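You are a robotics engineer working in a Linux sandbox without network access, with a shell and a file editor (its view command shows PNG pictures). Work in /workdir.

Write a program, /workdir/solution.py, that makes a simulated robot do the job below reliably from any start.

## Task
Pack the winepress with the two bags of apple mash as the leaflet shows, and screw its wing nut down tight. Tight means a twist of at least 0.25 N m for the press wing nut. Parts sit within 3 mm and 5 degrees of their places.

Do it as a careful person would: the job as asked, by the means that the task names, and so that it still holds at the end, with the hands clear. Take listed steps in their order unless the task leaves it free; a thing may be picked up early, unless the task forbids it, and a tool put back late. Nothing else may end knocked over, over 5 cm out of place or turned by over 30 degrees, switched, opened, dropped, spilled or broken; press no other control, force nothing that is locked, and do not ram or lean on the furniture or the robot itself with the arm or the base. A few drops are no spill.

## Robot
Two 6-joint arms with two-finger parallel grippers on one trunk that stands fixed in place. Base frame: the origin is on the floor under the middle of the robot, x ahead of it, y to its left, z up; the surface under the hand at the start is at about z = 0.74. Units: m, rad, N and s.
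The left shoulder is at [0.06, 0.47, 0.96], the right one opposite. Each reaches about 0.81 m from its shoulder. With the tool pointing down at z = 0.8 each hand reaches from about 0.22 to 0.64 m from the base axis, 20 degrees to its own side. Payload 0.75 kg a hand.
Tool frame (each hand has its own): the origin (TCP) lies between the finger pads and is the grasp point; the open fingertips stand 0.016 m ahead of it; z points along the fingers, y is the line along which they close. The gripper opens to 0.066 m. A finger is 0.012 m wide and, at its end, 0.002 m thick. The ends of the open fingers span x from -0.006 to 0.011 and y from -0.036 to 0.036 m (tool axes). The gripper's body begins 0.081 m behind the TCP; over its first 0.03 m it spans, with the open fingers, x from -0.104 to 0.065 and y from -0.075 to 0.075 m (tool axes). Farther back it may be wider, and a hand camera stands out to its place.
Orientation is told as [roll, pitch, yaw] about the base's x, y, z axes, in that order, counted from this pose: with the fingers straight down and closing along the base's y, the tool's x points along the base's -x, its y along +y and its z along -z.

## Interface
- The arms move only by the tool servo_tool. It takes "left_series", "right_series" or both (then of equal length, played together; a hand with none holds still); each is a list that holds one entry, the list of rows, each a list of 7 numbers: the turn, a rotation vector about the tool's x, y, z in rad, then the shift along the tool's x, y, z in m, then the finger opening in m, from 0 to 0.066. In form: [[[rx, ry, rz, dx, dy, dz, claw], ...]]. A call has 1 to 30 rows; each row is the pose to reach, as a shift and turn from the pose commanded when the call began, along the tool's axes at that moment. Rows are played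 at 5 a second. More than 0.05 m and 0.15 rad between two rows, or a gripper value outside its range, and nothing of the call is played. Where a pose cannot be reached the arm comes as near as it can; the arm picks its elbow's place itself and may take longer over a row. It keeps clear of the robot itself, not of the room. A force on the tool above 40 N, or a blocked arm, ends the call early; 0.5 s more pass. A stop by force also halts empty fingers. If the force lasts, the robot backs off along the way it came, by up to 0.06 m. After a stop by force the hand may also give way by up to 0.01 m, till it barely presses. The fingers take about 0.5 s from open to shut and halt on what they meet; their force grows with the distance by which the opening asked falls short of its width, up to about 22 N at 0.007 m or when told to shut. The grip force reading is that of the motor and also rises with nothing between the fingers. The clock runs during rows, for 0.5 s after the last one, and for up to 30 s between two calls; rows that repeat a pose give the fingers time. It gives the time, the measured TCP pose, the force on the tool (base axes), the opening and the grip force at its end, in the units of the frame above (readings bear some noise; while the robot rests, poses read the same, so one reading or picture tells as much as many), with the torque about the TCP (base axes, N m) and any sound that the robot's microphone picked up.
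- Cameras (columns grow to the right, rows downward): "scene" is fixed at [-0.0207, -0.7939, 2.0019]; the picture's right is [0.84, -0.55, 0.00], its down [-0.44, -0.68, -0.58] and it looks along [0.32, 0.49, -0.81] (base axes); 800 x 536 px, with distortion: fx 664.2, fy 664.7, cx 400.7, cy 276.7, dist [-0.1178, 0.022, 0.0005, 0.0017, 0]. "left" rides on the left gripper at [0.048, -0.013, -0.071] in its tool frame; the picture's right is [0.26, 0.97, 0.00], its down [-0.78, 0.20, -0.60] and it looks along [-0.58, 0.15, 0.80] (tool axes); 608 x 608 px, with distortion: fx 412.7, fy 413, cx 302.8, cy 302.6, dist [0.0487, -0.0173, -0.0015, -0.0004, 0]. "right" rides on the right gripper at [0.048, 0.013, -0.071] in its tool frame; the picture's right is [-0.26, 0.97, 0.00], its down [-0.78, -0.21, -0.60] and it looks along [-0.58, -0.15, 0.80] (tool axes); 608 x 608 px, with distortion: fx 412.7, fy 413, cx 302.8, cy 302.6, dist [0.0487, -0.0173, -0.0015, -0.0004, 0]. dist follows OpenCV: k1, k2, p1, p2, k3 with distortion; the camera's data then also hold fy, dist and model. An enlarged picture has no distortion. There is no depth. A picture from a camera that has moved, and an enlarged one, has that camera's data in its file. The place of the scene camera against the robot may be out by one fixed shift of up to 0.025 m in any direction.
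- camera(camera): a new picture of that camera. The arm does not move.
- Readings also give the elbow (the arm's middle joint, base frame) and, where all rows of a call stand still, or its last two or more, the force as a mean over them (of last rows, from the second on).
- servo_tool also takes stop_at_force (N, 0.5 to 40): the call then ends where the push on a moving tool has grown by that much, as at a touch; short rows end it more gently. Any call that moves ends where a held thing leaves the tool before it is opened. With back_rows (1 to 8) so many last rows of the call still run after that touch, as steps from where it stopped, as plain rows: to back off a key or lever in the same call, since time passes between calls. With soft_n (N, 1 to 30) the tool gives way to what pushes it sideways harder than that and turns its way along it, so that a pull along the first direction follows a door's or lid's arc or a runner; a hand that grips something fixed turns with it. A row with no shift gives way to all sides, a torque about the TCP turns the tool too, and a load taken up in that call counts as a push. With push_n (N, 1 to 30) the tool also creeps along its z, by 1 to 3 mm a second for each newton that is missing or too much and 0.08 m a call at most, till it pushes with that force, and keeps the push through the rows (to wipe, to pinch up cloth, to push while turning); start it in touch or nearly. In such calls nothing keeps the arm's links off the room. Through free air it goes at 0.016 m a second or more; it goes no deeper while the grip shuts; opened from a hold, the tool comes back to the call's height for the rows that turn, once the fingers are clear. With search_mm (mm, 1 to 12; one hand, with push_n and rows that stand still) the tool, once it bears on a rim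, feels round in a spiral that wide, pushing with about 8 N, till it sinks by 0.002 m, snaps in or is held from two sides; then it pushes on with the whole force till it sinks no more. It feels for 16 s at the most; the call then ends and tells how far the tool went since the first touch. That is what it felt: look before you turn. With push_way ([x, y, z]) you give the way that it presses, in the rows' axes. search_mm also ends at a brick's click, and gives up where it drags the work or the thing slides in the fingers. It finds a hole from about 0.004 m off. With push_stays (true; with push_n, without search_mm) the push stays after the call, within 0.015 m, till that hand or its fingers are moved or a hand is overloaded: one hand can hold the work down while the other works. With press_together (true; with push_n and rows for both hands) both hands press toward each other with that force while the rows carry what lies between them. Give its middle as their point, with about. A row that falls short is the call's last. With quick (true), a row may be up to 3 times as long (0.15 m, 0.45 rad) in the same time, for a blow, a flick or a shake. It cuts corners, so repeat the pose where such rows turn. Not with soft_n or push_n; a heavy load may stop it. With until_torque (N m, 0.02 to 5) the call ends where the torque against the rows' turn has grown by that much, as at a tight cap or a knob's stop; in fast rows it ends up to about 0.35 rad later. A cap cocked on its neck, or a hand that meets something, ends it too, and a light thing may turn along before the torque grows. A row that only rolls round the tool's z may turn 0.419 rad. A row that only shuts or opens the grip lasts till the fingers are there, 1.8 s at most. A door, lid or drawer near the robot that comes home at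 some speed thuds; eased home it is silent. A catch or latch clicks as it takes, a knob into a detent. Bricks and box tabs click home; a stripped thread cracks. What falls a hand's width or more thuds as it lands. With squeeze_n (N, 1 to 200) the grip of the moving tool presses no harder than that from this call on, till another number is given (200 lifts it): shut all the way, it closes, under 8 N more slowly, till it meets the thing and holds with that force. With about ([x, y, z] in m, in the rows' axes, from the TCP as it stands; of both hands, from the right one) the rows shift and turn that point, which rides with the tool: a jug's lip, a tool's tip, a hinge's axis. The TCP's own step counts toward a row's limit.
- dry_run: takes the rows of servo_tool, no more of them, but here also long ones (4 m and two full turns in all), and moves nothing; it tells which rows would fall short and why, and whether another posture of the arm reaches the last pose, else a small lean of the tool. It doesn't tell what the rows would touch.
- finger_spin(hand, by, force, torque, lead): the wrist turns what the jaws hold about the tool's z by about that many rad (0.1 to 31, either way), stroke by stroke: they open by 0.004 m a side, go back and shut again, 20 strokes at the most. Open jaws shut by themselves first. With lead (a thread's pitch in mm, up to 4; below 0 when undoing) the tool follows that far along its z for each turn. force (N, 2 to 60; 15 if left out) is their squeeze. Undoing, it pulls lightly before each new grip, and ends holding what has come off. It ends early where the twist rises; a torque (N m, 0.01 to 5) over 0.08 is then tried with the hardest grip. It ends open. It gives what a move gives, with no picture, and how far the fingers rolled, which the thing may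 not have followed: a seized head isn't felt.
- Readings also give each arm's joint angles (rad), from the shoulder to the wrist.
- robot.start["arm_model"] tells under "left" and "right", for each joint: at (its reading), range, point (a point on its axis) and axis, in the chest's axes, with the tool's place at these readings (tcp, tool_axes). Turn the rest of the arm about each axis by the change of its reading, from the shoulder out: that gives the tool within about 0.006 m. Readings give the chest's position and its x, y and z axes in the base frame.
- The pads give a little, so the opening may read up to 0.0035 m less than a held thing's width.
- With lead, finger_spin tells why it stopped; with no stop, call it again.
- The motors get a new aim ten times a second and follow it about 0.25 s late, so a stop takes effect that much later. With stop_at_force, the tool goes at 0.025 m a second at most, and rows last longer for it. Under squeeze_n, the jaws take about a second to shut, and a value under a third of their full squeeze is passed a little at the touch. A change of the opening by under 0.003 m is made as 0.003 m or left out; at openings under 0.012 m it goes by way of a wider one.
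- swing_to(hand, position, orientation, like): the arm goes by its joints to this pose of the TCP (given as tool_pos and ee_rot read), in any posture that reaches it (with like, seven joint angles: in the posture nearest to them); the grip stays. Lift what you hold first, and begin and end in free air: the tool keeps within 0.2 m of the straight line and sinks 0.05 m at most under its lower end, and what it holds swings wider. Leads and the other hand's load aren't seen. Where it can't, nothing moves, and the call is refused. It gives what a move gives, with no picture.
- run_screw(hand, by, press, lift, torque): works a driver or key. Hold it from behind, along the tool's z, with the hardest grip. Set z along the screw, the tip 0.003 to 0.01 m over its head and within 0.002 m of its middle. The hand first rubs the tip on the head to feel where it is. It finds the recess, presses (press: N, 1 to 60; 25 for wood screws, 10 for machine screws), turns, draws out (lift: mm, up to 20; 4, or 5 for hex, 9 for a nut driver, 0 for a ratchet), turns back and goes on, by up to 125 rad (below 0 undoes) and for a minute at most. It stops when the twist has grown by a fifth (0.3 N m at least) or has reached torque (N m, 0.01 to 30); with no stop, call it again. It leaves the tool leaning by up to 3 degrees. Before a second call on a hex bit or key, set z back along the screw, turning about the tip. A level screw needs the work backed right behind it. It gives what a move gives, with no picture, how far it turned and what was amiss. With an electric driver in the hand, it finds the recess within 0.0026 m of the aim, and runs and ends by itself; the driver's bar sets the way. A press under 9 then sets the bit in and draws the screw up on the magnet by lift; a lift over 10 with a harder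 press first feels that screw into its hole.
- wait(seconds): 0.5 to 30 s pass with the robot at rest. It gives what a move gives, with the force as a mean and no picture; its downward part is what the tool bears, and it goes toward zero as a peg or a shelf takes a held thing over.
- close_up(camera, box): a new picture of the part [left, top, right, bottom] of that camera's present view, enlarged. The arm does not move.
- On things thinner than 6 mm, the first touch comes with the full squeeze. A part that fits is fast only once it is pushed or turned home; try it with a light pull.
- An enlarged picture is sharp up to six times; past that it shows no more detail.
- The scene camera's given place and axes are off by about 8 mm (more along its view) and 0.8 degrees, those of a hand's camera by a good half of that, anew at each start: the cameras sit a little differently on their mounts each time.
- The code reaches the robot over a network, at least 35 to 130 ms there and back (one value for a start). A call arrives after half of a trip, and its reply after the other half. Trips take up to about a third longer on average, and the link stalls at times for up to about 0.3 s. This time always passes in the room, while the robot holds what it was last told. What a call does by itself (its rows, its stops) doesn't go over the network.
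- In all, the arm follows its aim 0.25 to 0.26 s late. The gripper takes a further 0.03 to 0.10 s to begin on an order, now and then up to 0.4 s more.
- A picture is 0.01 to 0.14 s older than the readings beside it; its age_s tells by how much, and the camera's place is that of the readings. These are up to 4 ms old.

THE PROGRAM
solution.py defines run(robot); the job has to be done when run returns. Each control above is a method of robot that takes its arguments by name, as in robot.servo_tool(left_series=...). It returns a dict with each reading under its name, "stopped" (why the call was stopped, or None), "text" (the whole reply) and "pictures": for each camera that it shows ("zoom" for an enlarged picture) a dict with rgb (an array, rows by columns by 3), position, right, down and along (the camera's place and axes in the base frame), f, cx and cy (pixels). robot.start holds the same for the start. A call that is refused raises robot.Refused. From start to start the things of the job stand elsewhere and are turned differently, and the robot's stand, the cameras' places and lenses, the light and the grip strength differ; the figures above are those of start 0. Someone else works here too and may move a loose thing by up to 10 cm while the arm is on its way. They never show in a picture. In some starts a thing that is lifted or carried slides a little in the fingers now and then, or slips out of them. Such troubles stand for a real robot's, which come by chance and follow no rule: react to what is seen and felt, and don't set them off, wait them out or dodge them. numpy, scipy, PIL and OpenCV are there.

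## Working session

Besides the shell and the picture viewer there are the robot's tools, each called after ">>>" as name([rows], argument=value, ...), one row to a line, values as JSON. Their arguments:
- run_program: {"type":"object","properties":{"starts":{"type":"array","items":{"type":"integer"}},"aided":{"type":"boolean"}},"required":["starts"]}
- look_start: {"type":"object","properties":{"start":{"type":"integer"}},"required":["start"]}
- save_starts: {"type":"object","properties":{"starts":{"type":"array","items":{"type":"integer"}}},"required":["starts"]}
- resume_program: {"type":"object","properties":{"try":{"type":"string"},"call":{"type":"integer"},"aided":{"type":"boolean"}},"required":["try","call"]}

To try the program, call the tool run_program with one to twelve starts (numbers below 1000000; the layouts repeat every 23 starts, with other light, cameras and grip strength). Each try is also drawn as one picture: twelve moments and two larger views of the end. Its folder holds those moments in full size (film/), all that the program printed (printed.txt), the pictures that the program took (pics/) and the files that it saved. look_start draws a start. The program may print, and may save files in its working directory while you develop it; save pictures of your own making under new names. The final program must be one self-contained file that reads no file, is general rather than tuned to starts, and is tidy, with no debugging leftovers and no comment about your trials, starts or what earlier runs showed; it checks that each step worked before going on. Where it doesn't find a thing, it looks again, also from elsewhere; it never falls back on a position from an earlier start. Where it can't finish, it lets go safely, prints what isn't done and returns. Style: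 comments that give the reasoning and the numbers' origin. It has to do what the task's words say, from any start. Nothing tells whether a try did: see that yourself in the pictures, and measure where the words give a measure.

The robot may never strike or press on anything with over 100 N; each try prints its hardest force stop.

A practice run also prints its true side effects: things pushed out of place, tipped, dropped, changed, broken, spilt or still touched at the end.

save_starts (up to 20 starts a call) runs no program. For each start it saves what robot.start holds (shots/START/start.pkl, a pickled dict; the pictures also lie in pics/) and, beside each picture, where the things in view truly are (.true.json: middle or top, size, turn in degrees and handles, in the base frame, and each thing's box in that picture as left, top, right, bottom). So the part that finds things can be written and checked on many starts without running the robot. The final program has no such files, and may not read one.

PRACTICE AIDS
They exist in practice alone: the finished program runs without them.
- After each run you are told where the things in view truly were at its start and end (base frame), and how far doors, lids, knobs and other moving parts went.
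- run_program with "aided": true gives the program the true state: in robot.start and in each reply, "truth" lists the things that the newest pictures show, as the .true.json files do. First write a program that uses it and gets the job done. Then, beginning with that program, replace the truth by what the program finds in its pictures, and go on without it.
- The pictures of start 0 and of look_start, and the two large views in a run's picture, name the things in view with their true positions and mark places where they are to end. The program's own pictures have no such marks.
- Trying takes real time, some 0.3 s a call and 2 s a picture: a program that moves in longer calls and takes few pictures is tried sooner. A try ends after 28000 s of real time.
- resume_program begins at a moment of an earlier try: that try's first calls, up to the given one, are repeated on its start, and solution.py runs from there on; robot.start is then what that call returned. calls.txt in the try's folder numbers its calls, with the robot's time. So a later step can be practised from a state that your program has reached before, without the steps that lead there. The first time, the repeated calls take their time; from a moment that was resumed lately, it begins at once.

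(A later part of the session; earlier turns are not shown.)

```bash
cd /workdir && cat src/10_math.py src/20_solid.py src/25_parts.py src/50_arm.py
```

```text
from functools import lru_cache

import cv2
import numpy as np
from scipy import ndimage
from scipy.optimize import least_squares
from scipy.sparse.csgraph import dijkstra
from scipy.spatial import ConvexHull
from scipy.spatial.transform import Rotation

MM = 1e-3
DEG = np.pi / 180
TABLE = 0.74                        # height of the work top, from the task sheet
UP = np.array([0.0, 0.0, 1.0])


# ---------------------------------------------------------------- poses (4 x 4 matrices)

def turn(vector):
    return cv2.Rodrigues(np.asarray(vector, float))[0]


def turn_of(rot):
    return Rotation.from_matrix(rot).as_rotvec()


def about(axis, angle):
    """Rotations about x, y or z (axis 0, 1, 2) for an array of angles."""
    out, i, j = np.zeros(np.shape(angle) + (3, 3)), (axis + 1) % 3, (axis + 2) % 3
    out[..., axis, axis] = 1
    out[..., i, i] = out[..., j, j] = np.cos(angle)
    out[..., j, i], out[..., i, j] = np.sin(angle), -np.sin(angle)
    return out


def pose(at=(0, 0, 0), rot=np.eye(3)):
    out = np.zeros(np.shape(at)[:-1] + (4, 4))
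    out[..., :3, :3], out[..., :3, 3], out[..., 3, 3] = rot, at, 1
    return out


def flat(x=0.0, y=0.0, z=0.0, yaw=0.0):
    return pose((x, y, z), about(2, yaw))


def inv(t):
    return pose(-t[:3, :3].T @ t[:3, 3], t[:3, :3].T)


def apply(t, points):
    return np.asarray(points) @ t[:3, :3].T + t[:3, 3]


def step(six):
    """The pose for a shift (first three numbers) and a rotation vector (last three)."""
    return pose(six[:3], turn(six[3:]))


def step_of(t):
    return np.r_[t[:3, 3], turn_of(t[:3, :3])]


def shifted(t, by):
    return pose(t[..., :3, 3] + by, t[..., :3, :3])


def yaw_of(t):
    return np.arctan2(t[1, 0] - t[0, 1], t[0, 0] + t[1, 1])


def wrap(angle, period=2 * np.pi):
    return (angle + period / 2) % period - period / 2


def norm(v):
    return np.linalg.norm(v, axis=-1)


def unit(v):
    return v / np.maximum(norm(v), 1e-12)[..., None]


def square(axes):
    """The rotation nearest to three rounded axes."""
    u, _, v = np.linalg.svd(np.array(axes, float).T)
    return u @ v


# ---------------------------------------------------------------- solids

GREEN, RED, WOOD, BROWN, CLOTH, BLACK, PAPER, OTHER = range(8)


class Shape:
    """A union of convex pieces, each given as (colour, its corners in mm)."""

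    def __init__(self, pieces):
        corners, edges, sides, planes, owner = [], [], [], [], []
        for index, (_, points) in enumerate(pieces):
            points = np.reshape(points, (-1, 3)) * MM
            hull = ConvexHull(points)
            # Triangles that lie in one plane make one face, and only edges between faces are kept.
            face = (abs(hull.equations[:, None] - hull.equations).max(-1) < 1e-6).argmax(1)
            first, face = np.unique(face, return_inverse=True)
            triangle, corner = np.nonzero(face[:, None] < face[hull.neighbors])
            edges.append(sum(map(len, corners)) + hull.simplices[triangle[:, None], (corner[:, None] + (1, 2)) % 3])
            sides.append(sum(map(len, planes)) + np.c_[face[triangle], face[hull.neighbors[triangle, corner]]])
            owner += [index] * len(triangle)
            corners.append(points)
            planes.append(hull.equations[first] * (1, 1, 1, -1))
        self.pieces = corners
        self.colour = np.array([colour for colour, _ in pieces])
        self.corners, self.planes = np.vstack(corners), np.vstack(planes)
        self.edges, self.sides, self.owner = np.vstack(edges), np.vstack(sides), np.array(owner)
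        self.middles = np.array([(p.min(0) + p.max(0)) / 2 for p in corners])
        self.radii = np.array([norm(p - m).max() for p, m in zip(corners, self.middles)])
        self.middle = (self.corners.min(0) + self.corners.max(0)) / 2
        self.half = self.corners.max(0) - self.middle
        self.radius = norm(self.corners - self.middle).max()
        self.piece_planes, self.firsts = planes, np.cumsum([0] + [len(p) for p in planes[:-1]])

    def distance(self, points):
        """A lower bound of each point's distance from the shape; below zero inside it."""
        beyond = points @ self.planes[:, :3].T.astype(np.float32) - self.planes[:, 3].astype(np.float32)
        return np.maximum.reduceat(beyond, self.firsts, axis=1).min(1)

    @lru_cache
    def cloud(self, spacing):
        """Points on the corners, edges and faces, about `spacing` apart."""
        points = [self.corners] + [np.linspace(a, b, int(norm(b - a) / spacing) + 2) for a, b in self.corners[self.edges]]
        for corners, planes in zip(self.pieces, self.piece_planes):
            grid = np.stack(np.meshgrid(*map(np.arange, corners.min(0), corners.max(0), [spacing] * 3)), -1).reshape(-1, 3)
            beyond = grid @ planes[:, :3].T - planes[:, 3]
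            skin = (beyond.max(1) < 1e-6) & (beyond.max(1) > -spacing)
            points.append((grid - beyond.max(1)[:, None] * planes[beyond.argmax(1), :3])[skin])
        points = np.vstack(points)
        first = np.unique(np.round(points / spacing), axis=0, return_index=True)[1]
        return points[np.union1d(first, np.arange(len(self.corners) if len(self.corners) < 50 else 0))]

    def cast(self, origin, rays):
        """Distance, piece and face normal at which each unit ray first meets the shape."""
        depth, piece = np.full(len(rays), np.inf), np.zeros(len(rays), int)
        normal = np.zeros((len(rays), 3))
        to = self.middles - origin
        near = (rays @ to.T) ** 2 > (to ** 2).sum(1) - self.radii ** 2
        for index in np.flatnonzero(near.any(0)):
            which, planes = np.flatnonzero(near[:, index]), self.piece_planes[index]
            slope = rays[which] @ planes[:, :3].T
            reach = (planes[:, 3] - planes[:, :3] @ origin) / np.where(slope == 0, 1e-12, slope)
            enter = np.where(slope < 0, reach, -np.inf)
            leave = np.where(slope >= 0, reach, np.inf).min(1)
            face, first = enter.argmax(1), enter.max(1)
            hit = (first < leave) & (first > 0) & (first < depth[which])
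            which = which[hit]
            depth[which], piece[which], normal[which] = first[hit], index, planes[face[hit], :3]
        return depth, piece, normal


def prism(outline, low, high):
    return [[(x, y, z) for x, y in outline] for z in (low, high)]


def box(x0, x1, y0, y1, z0, z1):
    return prism([(x0, y0), (x1, y0), (x1, y1), (x0, y1)], z0, z1)


def arc(radius, start, end, count):
    return [(radius * np.cos(a), radius * np.sin(a)) for a in np.linspace(start, end, count)]


def lathe(profile, count, x=0.0, y=0.0):
    """A round piece about an upright axis; profile lists (radius, height)."""
    return [[(x + u, y + v, z) for u, v in arc(r, 0, 2 * np.pi, count + 1)[:-1]] for r, z in profile]


def hoop(section, start, end, count):
    """The pieces of a ring about z; section lists (radius, height)."""
    cuts = np.linspace(start, end, count + 1)
    return [[[(r * np.cos(a), r * np.sin(a), z) for r, z in section] for a in ends] for ends in zip(cuts, cuts[1:])]


def turned(rings, vector):
    return np.array(rings, float) @ turn(vector).T


def segment(radius, cut, count):
    """The part of a circle beyond the line x = cut."""
    half = np.arccos(cut / radius)
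    return arc(radius, -half, half, count)


# ---------------------------------------------------------------- the things (mm, measured in pictures)

def press_shape():
    """Origin on the table under the spindle, the spout towards -x, the rib along y. Pieces reach
    into one another, because a hollow corner shows only as a soft shadow and makes a poor edge."""
    rib = [[(-1.5, y, 51), (1.5, y, 51), (1.5, y, 67.5), (0, y, 72), (-1.5, y, 67.5)] for y in (-80, 80)]
    pieces = [(RED, lathe([(83.5, 49.5), (88, 56)], 24)), (RED, lathe([(55, 51), (55, 60.5), (52.1, 64)], 40)),
              (RED, rib), (BLACK, lathe([(6.7, 55), (6.7, 226.5), (5, 228.6)], 16))]
    pieces += [(RED, rings) for rings in hoop([(85, 70), (90, 70), (90, 57), (85, 51)], 0, 2 * np.pi, 48)]
    leg = [box(88, 100, -8.1, 8.1, 5.5, 0)[0], box(51, 74, -8.1, 8.1, 49.5, 0)[0]]
    for angle in (0, 120 * DEG, -120 * DEG):
        pieces += [(RED, turned(rings, (0, 0, angle))) for rings in (box(84.8, 121.3, -12.4, 12.4, 0, 5.5), leg)]
    return Shape(pieces + [(RED, box(-108, -89, -5.5, 5.5, 47, 54.5)), (RED, box(-115.5, -107, -5.5, 5.5, 37.5, 48.5))])


def bag_shape():
    """As for all half-round parts: origin under the middle of the arc, which bulges along x."""
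    levels = ((46.5, 12.8, 0), (51.5, 11, 6.2), (52.2, 9.9, 59.6), (50, 11.5, 65.5), (44, 13.9, 68.3))
    return Shape([(CLOTH, [[(x + 0.4, 0.98 * y, z) for x, y in segment(r, cut, 15)] for r, cut, z in levels])])


def basket_shape():
    pieces = [(WOOD, turned(box(57.4, 65, -9.1, 9.1, 0, 89.6), (0, 0, a))) for a in STAVES]
    for low, high in ((15.8, 30), (72, 86)):
        band = [(65.9, low), (67.5, low), (67.5, high), (65.9, high)]
        pieces += [(RED, rings) for rings in hoop(band, -85.8 * DEG, 85.8 * DEG, 16)]
    return Shape(pieces + [(RED, lathe([(6.85, 70), (6.85, 90)], 16, SOCKET[0], side * SOCKET[1])) for side in (1, -1)])


def board_shape():
    wing = [(2, 8.7)] + arc(55.1, 9.1 * DEG, 87.9 * DEG, 9)
    outlines = wing, [(x, -y) for x, y in wing], [(9, 8.7), (9, -8.7)] + arc(55.1, -9.1 * DEG, 9.1 * DEG, 3)
    return Shape([(BROWN, prism(outline, 0, 13.3)) for outline in outlines]
                 + [(BROWN, box(19.6, 37.2, -38.9, 38.9, 13.3, 29.3))])


def pin_shape():
    """Origin under the head, which is wide along x; the two prongs hang below."""
    head = [(-15.8, 0), (15.8, 0), (15.8, 16.7), (12, 19.9), (-12, 19.9), (-15.8, 16.7)]
    return Shape([(BLACK, [[(x, y, z) for x, z in head] for y in (-3.7, 3.7)])]
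                 + [(BLACK, lathe([(2.2, -24), (2.2, 0)], 12, side * SOCKET[0], 0)) for side in (1, -1)])


def nut_shape():
    """Origin under the flange, the wings along x."""
    pieces = [lathe([(34.1, 0), (34.1, 3.8), (15.5, 7.1)], 32), lathe([(15.5, 7.1), (15.5, 33.6)], 24)]
    for profile in ([(5.4, 10), (5.4, 47)], [(5.4, 46), (7.9, 51.4), (8, 57), (4, 61)]):
        pieces += [turned(lathe(profile, 12), (0, side * np.pi / 2, 0)) + (0, 0, 24.9) for side in (1, -1)]
    return Shape([(BLACK, rings) for rings in pieces])


def finger_pieces(side, fat=0.0):
    """In the tool's axes, with the gripping face at y = 0, and fatter all round if asked."""
    levels = ((-1.3, 8.7, 0, 1.7, 14), (-15.3, 16.3, 3.9, 19.5, -25), (-25, 22, 6, 24, -52))
    rings = np.array([box(x0 - fat, x1 + fat, y0 - fat, y1 + fat, z + fat, 0)[0]
                      for x0, x1, y0, y1, z in levels]) * (1, side, 1)
    return [(BLACK, rings[:2]), (BLACK, rings[1:]), (BLACK, np.array(box(-25, 31, 6, 24, -74, -42)) * (1, side, 1))]


def palm_shape(side):
    """Rail, motor, the housing behind the hand and the hand camera on its stalk."""
    boxes = ((-21, 21, -75, 75, -100, -74), (-39, 22, -30, 30, -165, -86), (-114, -39, -26, 26, -142, -96),
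             (21, 65, -13 * side - 13, -13 * side + 13, -96, -73))
    return Shape([(BLACK, box(*b)) for b in boxes])


@lru_cache
def limb_shape(length):
    return Shape([(BLACK, lathe([(42, -25), (42, length / MM + 25)], 8))])


STAVES = np.linspace(-75, 75, 8) * DEG
SOCKET = (10.8, 75.5)
PRESS, BAG, BASKET, BOARD, PIN, NUT = (press_shape(), bag_shape(), basket_shape(), board_shape(),
                                       pin_shape(), nut_shape())
BLOCK = Shape([(WOOD, box(-42.3, 42.3, -11.9, 11.9, 0.3, 21.5))])        # 85 x 24 x 22, less its rounded edges
HOLDER = Shape([(WOOD, box(-50, 50, -26, 26, 0, 30))])
FULL_HOLDER = Shape([(WOOD, box(-50, 50, -26, 26, 0, 30))] + [(BLACK, box(x - 4, x + 4, -16, 16, 30, 50)) for x in (26, -26)])
HOLES = [flat(x * MM, 0, 30 * MM, np.pi / 2) for x in (26, -26)]      # where the pins stand in their holder
FINGERS, FAT_FINGERS = ({side: Shape(finger_pieces(side, fat)) for side in (1, -1)} for fat in (0.0, 1.2))
FINGER_TIPS, FINGER_ROOTS = ({side: Shape(finger_pieces(side)[part]) for side in (1, -1)} for part in (slice(1), slice(1, 3)))
# An A3 sheet that leans back by 30 degrees, in strips so that its slope shows in the height map.
LEAFLET = Shape([(PAPER, [box(x, 151, -210, 210, z, z)[0] for x, z in ((0.577 * low, low), (0.577 * low + 25, low + 43))])
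                 for low in range(0, 257, 43)])


# ---------------------------------------------------------------- the arms

# Link lengths, the upper arm's kink and the joints' ranges (less a margin), from robot.start["arm_model"].
# The wrist's pitch is kept from straight, where its two rolls could not be told apart.
UPPER, FORE, HAND, KINK = 0.30594, 0.3, 0.2, 0.1974
LOWEST = np.array([-2.9, -1.7, 0.62, -2.6, 0.22, -2.98])
HIGHEST = np.array([2.9, 1.17, 2.95, 2.6, 2.12, 2.98])
RESERVE = np.array([[0.15, 0.1, 0.2, 0.3, 0.15, 0.05], [0.15, 0.04, 0.04, 0.3, 0.04, 0.05]])
WIDE_OPEN = 0.066
EMPTY = 3 * MM                      # shut fingers that read less hold nothing
BEARING = 11                        # N: friction alone reads less
COUNT = 0.00153                     # one step of a joint's encoder, rad
STIFFNESS = np.array([100, 300, 220, 30, 60, 30])       # N m / rad, roughly, from leaning on a stop


class Trouble(Exception):
    """A step did not work out; the caller may try it again."""


def forward(q):
    """Elbow, wrist and tool pose, counted from the shoulder, for joint angles [..., 6]."""
    waist = about(2, q[..., 0])
    elbow = UPPER * (waist @ about(1, q[..., 1] + KINK))[..., 2]
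    fore = waist @ about(1, q[..., 1] + q[..., 2])
    wrist = elbow + FORE * fore[..., 2]
    rot = fore @ about(2, q[..., 3]) @ about(1, q[..., 4]) @ about(2, q[..., 5])
    return elbow, wrist, pose(wrist + HAND * rot[..., 2], rot)


def inverse(tool):
    """The joint angles for tool poses; a pose out of reach gives a straight elbow."""
    x, y, z = np.moveaxis(tool[..., :3, 3] - HAND * tool[..., :3, 2], -1, 0)
    bend = np.arccos(np.clip((x * x + y * y + z * z - UPPER ** 2 - FORE ** 2) / (2 * UPPER * FORE), -1, 1))
    waist = np.arctan2(y, x)
    lean = np.arctan2(np.hypot(x, y), z) - np.arctan2(FORE * np.sin(bend), UPPER + FORE * np.cos(bend))
    m = about(1, -lean - bend) @ about(2, -waist) @ tool[..., :3, :3]
    return np.stack([waist, lean - KINK, bend + KINK, np.arctan2(m[..., 1, 2], m[..., 0, 2]),
                     np.arccos(np.clip(m[..., 2, 2], -1, 1)), np.arctan2(m[..., 2, 1], -m[..., 2, 0])], -1)


def jacobian(q):
    """How the TCP shifts with each joint."""
    tools = forward(q + np.vstack([np.zeros(6), 1e-5 * np.eye(6)]))[2]
    return (tools[1:, :3, 3] - tools[0, :3, 3]).T / 1e-5


def reachable(q, reserve=0.0):
    """`reserve` is the share of RESERVE that may be drawn on."""
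    return ((q > LOWEST - reserve * RESERVE[0]) & (q < HIGHEST + reserve * RESERVE[1])).all(-1)


def strides(q):
    """The steps between postures, each as a share of what one row may move."""
    tool = forward(q)[2]
    cosine = ((tool[1:, :3, :3] * tool[:-1, :3, :3]).sum((1, 2)) - 1) / 2
    return np.maximum(norm(np.diff(tool[:, :3, 3], axis=0)) / 0.05, np.arccos(np.clip(cosine, -1, 1)) / 0.15)


def between(path, spacing):
    """The path through joint space, filled in so that no joint steps farther than `spacing`."""
    legs = [np.linspace(a, b, int(abs(b - a).max() / spacing) + 2)[1:] for a, b in zip(path, path[1:])]
    return np.vstack([path[:1], *legs])


class Arm:
    """One arm: where its tool truly is for a reading, and how to get it to a pose despite friction.
    Joint angles are kept as read, mirrored for the left arm so that one model serves both."""

    def __init__(self, robot, name):
        self.robot, self.name, self.side = robot, name, 1 if name == "left" else -1
        self.mirror = np.array([-self.side, 1, 1, -self.side, 1, -self.side])
        self.shoulder = pose((0.06, 0.47 * self.side, 0.96))
        self.parked = np.array([-1.7 * self.side, -0.4, 1.97, 0, 1.57, 0])     # over the plinth, out of all pictures' way
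        self.read(robot.start)
        stated = Rotation.from_euler("xyz", robot.start[name + "_ee_rot"]).as_matrix() @ np.diag([-1, 1, -1])
        self.given_mount = inv(pose(robot.start[name + "_tool_pos"], stated)) @ stated_pose(robot.start["pictures"][name])
        # What the readings get wrong: six joint offsets, the pose of the base, that of the camera.
        self.errors, self.sightings = np.zeros(18), []
        self.fix = np.eye(4)                # what the latest picture adds to that, good only nearby
        self.opening, self.load, self.grip = WIDE_OPEN, None, np.eye(4)
        self.goal, self.way, self.learnt = self.q.copy(), np.zeros(6), np.zeros((2, 6))
        self.palm, self.sent, self.twin = palm_shape(self.side), None, None
        self.anchored = self.watching = False

    def read(self, reply):
        self.q = np.array(reply[self.name + "_joint angles"])[[0, 1, 3, 4, 5, 6]] * self.mirror
        self.width, self.force = reply[self.name + "_width"], np.array(reply[self.name + "_wrist_force"])

    # -- the calibrated model

    @property
    def base(self):
        return self.fix @ self.shoulder @ step(self.errors[6:12])

    @property
    def mount(self):
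        return self.given_mount @ step(self.errors[12:])

    def tool(self, q=None):
        return self.base @ forward((self.q if q is None else q) + self.errors[:6])[2]

    def joints(self, tool):
        return inverse(inv(self.base) @ tool) - self.errors[:6]

    def calibrate(self):
        """Fit the errors to the sightings: (reading, camera pose, information), where a sighting
        without a reading is that of the camera against its own fingers."""
        spread = np.r_[[0.05] * 6, 0.03, 0.03, 0.004, 0.006, 0.006, 0.03, [0.007] * 3, [0.012] * 3]
        floor = np.diag(np.r_[[0.5 * MM] * 3, [0.1 * DEG] * 3] ** 2)
        roots = [np.linalg.inv(np.linalg.cholesky(np.linalg.inv(information + np.eye(6)) + floor))
                 for _, _, information in self.sightings]

        def misses(e):
            base, mount = self.shoulder @ step(e[6:12]), self.given_mount @ step(e[12:])
            rows = [root @ step_of(inv(seen) @ (mount if q is None else base @ forward(q + e[:6])[2] @ mount))
                    for (q, seen, _), root in zip(self.sightings, roots)]
            return np.concatenate(rows + [e / spread])

        self.errors = least_squares(misses, self.errors, x_scale=spread, loss="soft_l1", f_scale=2.0).x
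        self.fix = np.eye(4)
        return norm(misses(self.errors)[:-18].reshape(-1, 6))

    def fingers(self, frame, shapes=FAT_FINGERS, rough=None, width=None):
        return [Body(shapes[side], frame @ flat(y=side * (width or self.width) / 2), rough=rough) for side in (1, -1)]

    def bodies(self, q=None, width=None):
        """The arm as the other one has to reckon with it, and as it may stand in a camera's way."""
        q = self.q if q is None else q
        tool, (elbow, wrist, _) = self.tool(q), forward(q + self.errors[:6])
        chain = [*apply(self.base, [(0, 0, -0.2), (0, 0, 0), elbow, wrist]), apply(tool, (0, 0, -0.15))]
        parts = self.fingers(tool, width=width) + [Body(self.palm, tool)]
        for a, b in zip(chain, chain[1:]):
            axis = unit(b - a)
            across = unit(np.cross(axis, (0.6, 0.8, 0.01)))
            parts.append(Body(limb_shape(round(norm(b - a), 2)), pose(a, np.c_[across, np.cross(axis, across), axis])))
        return parts

    # -- moving

    def lead(self, q, way):
        """How far the command has to run ahead of joints that move the given way (-1 or 1 each).
        Sag and friction were measured by stepping the joints to and fro; at the shoulder both
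        grow with the weight's moment. What a move shows beyond that is kept in `learnt`."""
        elbow, wrist, _ = forward(q)
        moment = 6.7 * UPPER * np.sin(q[1] + KINK) + 10.9 * np.hypot(*wrist[:2])
        sag = np.array([0, 0.002 + 0.0032 * moment, 0.0055, 0, 0, 0])
        friction = np.array([0.003, 0.005 + 0.0011 * moment, 0.008, 0.003, 0.004, 0.003])
        return way * friction - sag + self.learnt[(way > 0).astype(int), np.arange(6)]

    def anchor(self):
        """Rows count from the commanded pose, which is not told at the start or after a stop.
        A swing to where the arm already is makes it known."""
        self.goal, self.way = self.q.copy(), np.zeros(6)
        self.learnt[:] = 0
        aim = self.q + self.lead(self.q, self.way)
        self.sent = self.shoulder @ forward(aim)[2]
        angles = Rotation.from_matrix(self.sent[:3, :3] @ np.diag([-1, 1, -1])).as_euler("xyz")
        try:
            self.read(self.robot.swing_to(hand=self.name, position=self.sent[:3, 3].tolist(), orientation=angles.tolist(),
                                          like=np.insert(aim * self.mirror, 2, 0).tolist()))
            self.anchored = True
        except self.robot.Refused:
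            self.anchored = False

    def play(self, tools, **options):
        """Send commanded poses as rows. Returns why the robot stopped, if it did."""
        for first in range(0, len(tools), 30):
            rows = [np.r_[np.roll(step_of(inv(self.sent) @ t), 3), self.opening].tolist() for t in tools[first:first + 30]]
            try:
                reply = self.robot.servo_tool(**{self.name + "_series": [rows]}, **options)
            except self.robot.Refused as refusal:
                return str(refusal)
            self.read(reply)
            self.twin.read(reply)           # an arm that holds still creeps by millimetres
            self.sent = tools[first:first + 30][-1]
            if reply["stopped"] or "out of reach" in reply["text"]:
                self.goal, self.way, self.anchored = self.q.copy(), np.zeros(6), False
                self.sent = self.shoulder @ forward(self.q)[2]
                return reply["stopped"]
        return None

    def follow(self, path, pace=0.8, free=True, **options):
        """Run through joint waypoints, easing in and out. `pace` is a share of the top speed; a
        move that is not `free` may end in touch, so its end says nothing about friction."""
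        fine = between(np.vstack([self.goal, path]), 0.02)
        run = np.r_[0, np.cumsum(strides(fine) + 1e-9)]
        count = int(run[-1] / pace + 2 * min(run[-1] / pace, 1)) + 1
        speeds = np.minimum(np.minimum(np.arange(count) + 1, count - np.arange(count)), 3)
        stations = np.stack([np.interp(np.cumsum(speeds) / speeds.sum() * run[-1], run, joint) for joint in fine.T], 1)
        aims, turned_at, before = [inverse(inv(self.shoulder) @ self.sent)], self.q.copy(), self.q
        self.learnt *= np.exp(-run[-1] / 20)
        for q in stations:
            going = abs(q - turned_at) > 0.6 * COUNT
            self.way, turned_at = np.where(going, np.sign(q - turned_at), self.way), np.where(going, q, turned_at)
            aim = q + self.lead(q, self.way)
            aims += list(np.linspace(aims[-1], aim, int(strides(np.array([aims[-1], aim]))[0] / (2.7 if options.get('quick') else 0.96)) + 2)[1:])
        stopped = self.play(self.shoulder @ forward(np.array(aims[1:] + aims[-1:]))[2], **options)
        if stopped:
            raise Trouble(f"the {self.name} arm was stopped: {stopped}")
        self.goal, short = stations[-1], stations[-1] - self.q
        if not self.anchored or free and abs(short).max() > 0.045:      # more than friction: the command was cut short
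            self.anchor()
            if abs(short).max() > 0.08:
                raise Trouble(f"the {self.name} arm fell short of its goal")
        elif free:
            moved, row = abs(self.q - before) > 1.5 * COUNT, (self.way > 0).astype(int)
            self.learnt[row, np.arange(6)] += np.clip(short, -0.01, 0.01)
            self.learnt[1 - row, np.arange(6)] += 0.5 * moved * np.clip(short, -0.01, 0.01)
            self.learnt = np.clip(self.learnt, -0.025, 0.025)

    def line(self, end, start=None):
        """Joint waypoints for a straight move of the tool, or None if it can't be made."""
        start = self.tool(self.goal) if start is None else start
        shift, swing = end[:3, 3] - start[:3, 3], turn_of(end[:3, :3] @ start[:3, :3].T)
        shares = np.linspace(0, 1, int(max(norm(shift) / 0.01, norm(swing) / 0.05)) + 2)[:, None]
        path = self.joints(pose(start[:3, 3] + shares * shift, Rotation.from_rotvec(shares * swing).as_matrix() @ start[:3, :3]))
        return path if reachable(path, 1).all() and abs(np.diff(path, axis=0)).max() < 0.5 else None

    def slide_to(self, end, pace=0.3, within=None, free=True):
        """Move the tool straight to a pose and, if asked, creep on till it reads `within` of it
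        or bears on something."""
        path = self.line(end)
        if path is None:
            raise Trouble(f"the {self.name} arm can't reach there")
        self.follow(path[1:], pace, free)
        for _ in range(4 if within else 0):
            miss = step_of(inv(end) @ self.tool())
            if norm(miss[:3]) + 0.04 * norm(miss[3:]) < within or norm(self.force) > BEARING:
                break
            self.follow(path[-1:], pace)

    def set_fingers(self, opening, **options):
        self.opening = float(np.clip(opening, 0, WIDE_OPEN))
        self.play(np.array([self.sent] * 3), **options)
```

```bash
cd /workdir && cat src/55_kinds.py src/60_room.py
```

```text
# ---------------------------------------------------------------- how each part is held and where it goes

PAD = np.array([3.7, 0, 8]) * MM    # middle of the fingertips' gripping faces, in the tool's axes
DOWN = np.diag([-1.0, 1.0, -1.0])   # the tool's axes when it points down and closes along y


LEANS = np.r_[0, 10, -10, np.arange(20, 181, 8), -np.arange(20, 180, 8)]
ALONG_X, ALONG_Y, ALONG_Z = about(2, np.pi / 2), np.eye(3), about(0, np.pi / 2)     # ways for the fingers to close


class Kind:
    """A sort of part. `sites` are the places to pinch it: point and width in mm, way of closing
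    and a cost; `spare` ones serve only when it has fallen over. At each site the hand may lean
    about the closing line, which clears the spindle and lengthens the reach, and face either way.
    `way` leads into the part's place: (outwards, upwards) in mm. `period` is the turn after which
    it looks alike; one that is `two_faced` also does so upside down. `rests` are the ways to set it
    down on the table: its attitude as it is let go, and how it moves on from there, in its own axes."""

    def __init__(self, name, shape, count, period, sites=(), spare=(), way=(), rough=0.3 * MM, two_faced=False,
                 rests=((np.eye(3), np.eye(4)),)):
        self.name, self.shape, self.count, self.period, self.rough = name, shape, count, period, rough
        self.two_faced, self.rests = two_faced, rests
        self.way, rows = np.array(way) * MM, []
        for index, (point, width, axes, cost) in enumerate([*sites, *spare]):
            # Tipping the closing line as well makes the part turn as it is gripped: a last resort.
            for roll in (0,) if cost else (0, 14, -14, 25, -25, 34, -34):
                for lean in LEANS[abs(LEANS) <= 60] if roll else LEANS:
                    for flip in (0, np.pi):
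                        rot = axes @ about(0, roll * DEG) @ about(1, lean * DEG) @ DOWN @ about(2, flip)
                        rows.append((pose((point + abs(roll) / 8 * UP) * MM, rot) @ pose(-PAD), axes[:, 1] * np.cos(flip),
                                     (width + abs(roll) / 4) * MM, cost + (4 + abs(roll) / 5 if roll else 0),
                                     index < len(sites) and abs(lean) <= 60, roll == 0))
        if rows:
            self.grasps, self.normals, self.widths, self.costs, self.usual, self.true = map(np.array, zip(*rows))


def bag_site(along, height):
    back = np.sqrt(53 ** 2 - max(abs(along) - 5, 0) ** 2)
    return ((9 + back) / 2, along, height), back - 9, ALONG_X, abs(along) / 20 + abs(height - 50) / 20


def toppling(tilt):
    """A pin can't stand on the table. Let go at a tilt, it falls flat about the tips of its prongs."""
    tips, rise = np.array([0, 0, -24 * MM]), np.sign(tilt) * (3.7 - 2.2 * abs(np.sin(tilt * DEG))) * (abs(tilt) < 90) * MM
    return about(0, tilt * DEG), pose(tips, about(0, (90 * np.sign(tilt) - tilt) * DEG)) @ pose((0, rise, 0) - tips)


def stave_site(angle, height, cost, thickness=9.9):
    return about(2, angle) @ (57.3 + thickness / 2, 0, height), thickness, about(2, angle) @ ALONG_X, cost


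BAGS = Kind("bag", BAG, 2, 2 * np.pi, [bag_site(y, z) for y in (0, 16, -16, 21, -21) for z in (50, 56)],
            [bag_site(y, z) for y in (0, 21, -21) for z in (14, 34)], [(14, 40), (7, 6), (0, 4)], rough=0.9 * MM, two_faced=True)
# The fingers take a stave's top, where they stay above the bag and the outer one bears on the hoop.
BASKETS = Kind("basket half", BASKET, 2, 2 * np.pi, [stave_site(a, 86, round(abs(a) - 0.19, 1) * 1.5) for a in STAVES[1:-1]],
               [stave_site(a, 8, 1 + abs(a), 7.7) for a in STAVES] + [stave_site(a, z, 2, 7.7) for a in STAVES[::7] for z in (42, 52)],
               [(9, 95), (9, 20), (0, 4)])
PINS = Kind("pin", PIN, 2, np.pi, [((0, 0, 13), 8, ALONG_Y, 0), ((0, 0, 12), 32, ALONG_X, 0.3)],
            [((0, y, z), width, axes, 1) for y in (5, -5) for z, width, axes in ((10, 32, ALONG_X), (10, 20, ALONG_Z))],
            [(0, 42), (0, 27)], rests=[toppling(side * tilt) for tilt in (90, 60, 25) for side in (1, -1)])
BOARDS = Kind("board", BOARD, 2, 2 * np.pi, [((28.3, y, 24.5), 17.7, ALONG_X, abs(y) / 25) for y in (0, 12, -12, 22, -22)],
              [((32, 0, 6), 46, ALONG_X, 1)] + [((x, y, 7), 14, ALONG_Z, 1) for x, y in ((48, 0), (10, 26), (10, -26))],
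              [(14, 30), (-1.1, 18), (-0.6, 4)])
BLOCKS = Kind("block", BLOCK, 4, np.pi, [((x, 0, 14), 24, ALONG_Y, (x / 22) ** 2) for x in (0, 14, -14, 22, -22, 31, -31)],
              [((x, y, 11), 22, ALONG_Z, 0.5) for x in (22, -22, 32, -32) for y in (2, -2)], [(8, 25), (0, 4)], two_faced=True)
NUTS = Kind("wing nut", NUT, 1, np.pi, [((0, 0, 22), 31.2, about(2, a * DEG), abs(a) / 30) for a in (0, 15, -15, 30, -30)],
            [((x, 0, 22), 10.8, ALONG_Y, 3) for x in (42, -42)], [(0, 28), (0, 11)])
HOLDERS = Kind("pin holder", HOLDER, 1, np.pi)
KINDS = (BASKETS, BAGS, HOLDERS, BOARDS, NUTS, BLOCKS, PINS)      # the bulkiest first


class Thing(Body):
    """A loose part. `place` is the place in the press that it has been put to, if any, and `inspected`
    its pose there as last measured with care."""

    def __init__(self, kind, at):
        super().__init__(kind.shape, at, rough=kind.rough)
        self.kind, self.place, self.inspected, self.times_put = kind, None, at, 0
        self.resting = self.checked = False

    @property
    def middle(self):
        return apply(self.pose, self.shape.middle)

    @property
    def slides_home(self):
        return self.place is not None and self.resting and self.place.miss(self.pose) < 2

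    @property
    def upright(self):
        return self.pose[2, 2] > np.cos(12 * DEG)


class Place:
    """Where a part belongs: a frame whose x points away from the spindle, and the turns about its z at
    which the part is right. It may be aimed a little off that, by `lead`: mm along x and y, and degrees."""

    def __init__(self, kind, frame, turns=(0,), lead=(0, 0, 0)):
        self.kind, self.frame, self.turns, self.lead = kind, frame, np.array(turns, float), np.multiply(lead, (MM, MM, DEG))

    def target(self, turned_by, out=0.0, up=0.0, aimed=True):
        x, y, yaw = aimed * self.lead
        return self.frame @ flat(out + x, y, up, turned_by + yaw)

    def nearest_turn(self, at):
        return self.turns[abs(wrap(self.turns - yaw_of(inv(self.frame) @ at))).argmin()]

    def miss(self, at, fresh=False):
        """How far a part at this pose is from the place, as a share of the 3 mm and 5 degrees allowed. A `fresh`
        one is judged by where it was aimed, and a fresh basket half by 2.5 degrees, lest the pins miss its
        sockets. The nut needs no such check: the spindle centres it."""
        target, middle = self.target(self.nearest_turn(at), aimed=fresh), self.kind.shape.middle
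        shift = apply(at, middle) - apply(target, middle)
        turned_by = norm(turn_of((inv(target) @ at)[:3, :3])) * (2 if fresh and self.kind is BASKETS else 1)
        return (self.kind is not NUTS) * max(norm(shift) / (3 * MM), turned_by / (5 * DEG))


def leaflet_steps(press):
    """The places, step by step as the leaflet has them. The heights are those of the parts piled
    up: platform 64, bags 68, boards 30, blocks 22; the baskets stand on the tray's floor. A board is aimed
    outwards, lest the next one land on its edge. As the nut comes tight, its flange drags the upper blocks
    clockwise, by up to 4 mm and 4 degrees, so they are aimed the other way."""
    def pair(kind, out, height, angle=0.0, **more):
        return [Place(kind, press @ flat(yaw=angle + half) @ flat(out * MM, 0, height * MM), **more) for half in (0, np.pi)]

    across = (np.pi / 2, -np.pi / 2)
    return [pair(BAGS, 0, 64), pair(BASKETS, 0, 56), pair(PINS, SOCKET[1], 146, np.pi / 2, turns=across),
            pair(BOARDS, 0, 132, lead=(0.6, 0, 0)), pair(BLOCKS, 28, 162, np.pi / 2, turns=across),
            pair(BLOCKS, 28, 184, turns=across, lead=(0, 1.5, 1.5)),
            [Place(NUTS, press @ flat(z=217 * MM), np.arange(24) * 15 * DEG)]]


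# ---------------------------------------------------------------- keeping clear

WIDE = 16 * MM                      # berth on the way from one spot to another
SNUG = 1.2 * MM                     # least gap beside a finger that pictures guide
LEVERS = np.array([0.5, 0.5, 0.35, 0.15, 0.2, 0.08])    # roughly how far the hand goes for each joint's radian


def to_segment(points, a, b):
    along = b - a
    share = ((points - a) * along).sum(-1, keepdims=True) / ((along * along).sum(-1, keepdims=True) + 1e-12)
    return norm(points - a - np.clip(share, 0, 1) * along)


def carry(tools, points):
    return (points @ np.swapaxes(tools[:, :3, :3], 1, 2) + tools[:, None, :3, 3]).astype(np.float32)


def gaps_to(points, bodies, far):
    """For points [pose, point, xyz]: each pose's least distance from the bodies, up to `far`."""
    gap, centres = np.full(points.shape[:2], far), points.mean(1)
    spans = norm(points - centres[:, None]).max(1)
    for body in bodies:
        shape = body.shape
        close = np.flatnonzero(norm(centres - apply(body.pose, shape.middle)) < spans + shape.radius + far)
        local = (points[close] - body.pose[:3, 3].astype(np.float32)) @ body.pose[:3, :3].astype(np.float32)
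        rows, columns = np.nonzero((abs(local - shape.middle) < shape.half + far).all(2))
        for part in (slice(k, k + 8000) for k in range(0, len(rows), 8000)):
            cells = close[rows[part]], columns[part]
            gap[cells] = np.minimum(gap[cells], shape.distance(local[rows[part], columns[part]]))
    return gap.min(1)


class Room:
    """Everything that one arm must not touch: bodies, the table, the walls and the robot itself."""

    def __init__(self, arm, bodies, area):
        self.arm, self.bodies, self.area = arm, bodies, area

    def gaps(self, points, bodies, far):
        x, y, z = np.moveaxis(points, -1, 0)
        # Walls stand behind and to the left of the table; the robot's plinth is 0.09 higher than it.
        room = np.minimum.reduce([z - TABLE, self.area[1] - x, np.maximum(self.area[3] + 0.02 - y, 0.2 - x),
                                  np.maximum(z - TABLE - 0.09, x - 0.2)])
        return np.minimum(room.min(1), gaps_to(points, bodies, far))

    def clearance(self, q, opening, grip=None, shape=None, between_fingers=(), fine=True, far=WIDE + 2 * MM):
        """The least gap for each posture. The hand's body and the arm, which pictures don't guide,
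        count as fatter than they are. `shape` rides in the hand at the pose `grip`."""
        arm, spacing = self.arm, (4 if fine else 9) * MM
        elbow, wrist, tools = forward(q + arm.errors[:6])
        elbow, wrist, tools = apply(arm.base, elbow), apply(arm.base, wrist), arm.base @ tools
        points = [part[side].cloud(step_size) + (0, side * opening / 2, 0) for side in (1, -1)
                  for part, step_size in ((FINGER_TIPS, spacing), (FINGERS, 2 * spacing))]
        if shape is not None:
            points.append(apply(grip, shape.cloud(9 * MM)))
        limbs = np.stack([*np.linspace(elbow, wrist, 9), wrist + 0.04 * tools[:, :3, 2]], 1)
        everything = self.bodies + list(between_fingers)
        fingers = carry(tools, np.vstack(points))
        gap = [self.gaps(fingers, self.bodies, far), np.where(gaps_to(fingers, between_fingers, MM) > 0, far, -far),
               self.gaps(carry(tools, arm.palm.cloud(14 * MM)), everything, far + 6 * MM) - 6 * MM,
               self.gaps(limbs.astype(np.float32), everything, far + 0.042) - 0.042]
        hand = carry(tools, np.vstack([arm.palm.cloud(30 * MM), *(p[::6] for p in points)]))
        shoulder = arm.base[:3, 3]
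        for a, b, radius in ((shoulder - 0.2 * UP, shoulder, 0.09), (shoulder, elbow[:, None], 0.05)):
            gap.append(to_segment(hand, a, b).min(1) - radius)
        # The housing behind the hand swings close to the forearm; that gap is known well.
        housing = carry(tools, arm.palm.pieces[2])
        gap.append(np.where(to_segment(housing, elbow[:, None], wrist[:, None]).min(1) > 0.036, far, -far))
        return np.min(gap, 0)

    def waypoints(self, ends, count, chance):
        """Postures near either end or on the way between: the hand raised, drawn aside and turned.
        Most of them keep upright what is upright at the ends."""
        share = np.clip(chance.uniform(-0.8, 1.8, (count, 1)), 0, 1)
        q, ups = ends[0] + share * (ends[1] - ends[0]), self.arm.tool(ends)[:, 2, :3]
        tools = self.arm.tool(q)
        up = np.einsum("nij,nj->ni", tools[:, :3, :3], unit(ups[0] + share * (ups[1] - ups[0])))
        shifts = chance.normal(0, 0.4, (count, 3)) + 0.7 * UP - 0.3 * tools[:, :3, 2]
        shifts[::4, 2] = 0                      # for a way out from under something
        shifts *= 0.02 + 0.26 * chance.random((count, 1)) ** 2
        swings = chance.normal(0, 1.5, (count, 3)) * norm(shifts)[:, None] * (chance.random((count, 3)) ** 3 + UP)
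        rots = (Rotation.from_rotvec(swings) * Rotation.from_rotvec(np.cross(up, UP))).as_matrix() @ tools[:, :3, :3]
        others = self.arm.joints(pose(tools[:, :3, 3] + shifts, rots))
        return others[reachable(others) & (abs(others - q).max(1) < 1.3)]

    def nearby(self, path, count, size, chance):
        """Postures scattered about a path, most of them lower than it."""
        fine = between(path, 0.02)
        tools = self.arm.tool(fine[chance.integers(len(fine), size=count)])
        swings = Rotation.from_rotvec(chance.normal(0, size, (count, 3)) * (1, 1, 4)).as_matrix()
        others = self.arm.joints(pose(tools[:, :3, 3] + size * (chance.normal(0, 0.7, (count, 3)) - 0.6 * UP), swings @ tools[:, :3, :3]))
        return others[reachable(others)]

    def leg_costs(self, nodes):
        """For each two nodes, of which the first two are the ends: the length of the leg between them.
        With a load it counts the more, the more that tips and the farther it would fall."""
        arm, lengths = self.arm, norm((nodes[:, None] - nodes) * LEVERS)
        if not arm.load:
            return lengths + 0.03
        risk, ups = 1, arm.tool(nodes[:2])[:, 2, :3]
        for share in (0.12, 0.37):
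            tools = arm.tool(nodes[:, None] + share * (nodes - nodes[:, None]))
            x, _, z = np.moveaxis((tools @ np.r_[apply(arm.grip, arm.load.shape.middle), 1])[..., :3], -1, 0)
            part = (norm(tools[..., 2, :3] - ups.mean(0)) / (12 * DEG)) ** 2
            part += (z - TABLE) / 0.04 * (1 + 4 * np.exp(np.minimum(self.area[0] - x, 0.03) / 0.04))
            risk = risk + (part + part.T) / 4
        return lengths * risk / 4 + 0.04

    def route(self, goal, berth=WIDE):
        """Straight legs in joint space from the arm's present goal to another."""
        arm, ends, chance = self.arm, np.array([self.arm.goal, goal]), np.random.default_rng(0)
        load = (arm.grip, arm.load.shape) if arm.load else (None, None)
        opening, end_tools = arm.width if arm.load else arm.opening, arm.tool(ends)
        end_gaps = self.clearance(ends, opening, *load, fine=False, far=berth)
        end_gaps = np.minimum(end_gaps - MM, 0.6 * end_gaps)

        def clear(q):
            # Near either end the gap need only grow from what it is there. Elsewhere empty
            # fingers stay above the tallest loose part, wherever that may have been put.
            tools = arm.tool(q)
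            away = norm(tools[:, None, :3, 3] - end_tools[:, :3, 3]) + 0.06 * norm(norm(tools[:, None, :3, :3] - end_tools[:, :3, :3]))
            floor = np.minimum((end_tools[:, 2, 3] - 0.004 + 0.3 * away).min(1), TABLE + 0.12)
            good = tools[:, 2, 3] > (TABLE if arm.load else floor)
            need = np.minimum((end_gaps + 0.12 * away).min(1), berth)
            for part in np.array_split(np.flatnonzero(good), good.sum() // 64 + 1) if good.any() else ():
                good[part] = self.clearance(q[part], opening, *load, fine=False, far=berth + 2 * MM) >= need[part]
            return good

        def cheapest_way(nodes, tries):
            """(cost, path) through the nodes. A leg is checked only once the best way uses it,
            and a snag on it also counts against the legs near it."""
            @lru_cache(None)
            def snag(a, b):
                for spacing in (0.15, 0.025):
                    leg = between(nodes[[a, b]], spacing)
                    hits = leg[~clear(leg)]
                    if len(hits):
                        return hits[len(hits) // 2]

            nodes = np.vstack([ends, nodes[clear(nodes)]])
            plain = self.leg_costs(nodes)
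            cost = plain.copy()
            for _ in range(tries):
                before, stops = dijkstra(cost, indices=0, return_predecessors=True)[1], [1]
                while stops[0] > 0:
                    stops.insert(0, before[stops[0]])
                if stops[0] < 0:
                    break
                leg = next((leg for leg in zip(stops, stops[1:]) if snag(*leg) is not None), None)
                if leg is None:
                    return plain[stops[:-1], stops[1:]].sum(), nodes[stops]
                miss = to_segment(snag(*leg) * LEVERS, nodes[:, None] * LEVERS, nodes * LEVERS)
                cost += 0.3 * np.exp(-(miss / 0.03) ** 2)
                cost[leg] = np.inf
            return np.inf, None

        for count in (100, 250, 400, 400):
            best = cheapest_way(self.waypoints(ends, count, chance), count // 2)
            if best[0] < np.inf:
                for size in (0.06, 0.04, 0.025) if arm.load else ():
                    other = cheapest_way(np.vstack([best[1][1:-1], self.nearby(best[1], 150, size, chance)]), 30)
                    best = min(best, other, key=lambda way: way[0])
                return best[1][1:]
            berth *= 1 if count < 400 else 0.6
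        raise Trouble(f"no clear way for the {arm.name} arm")
```

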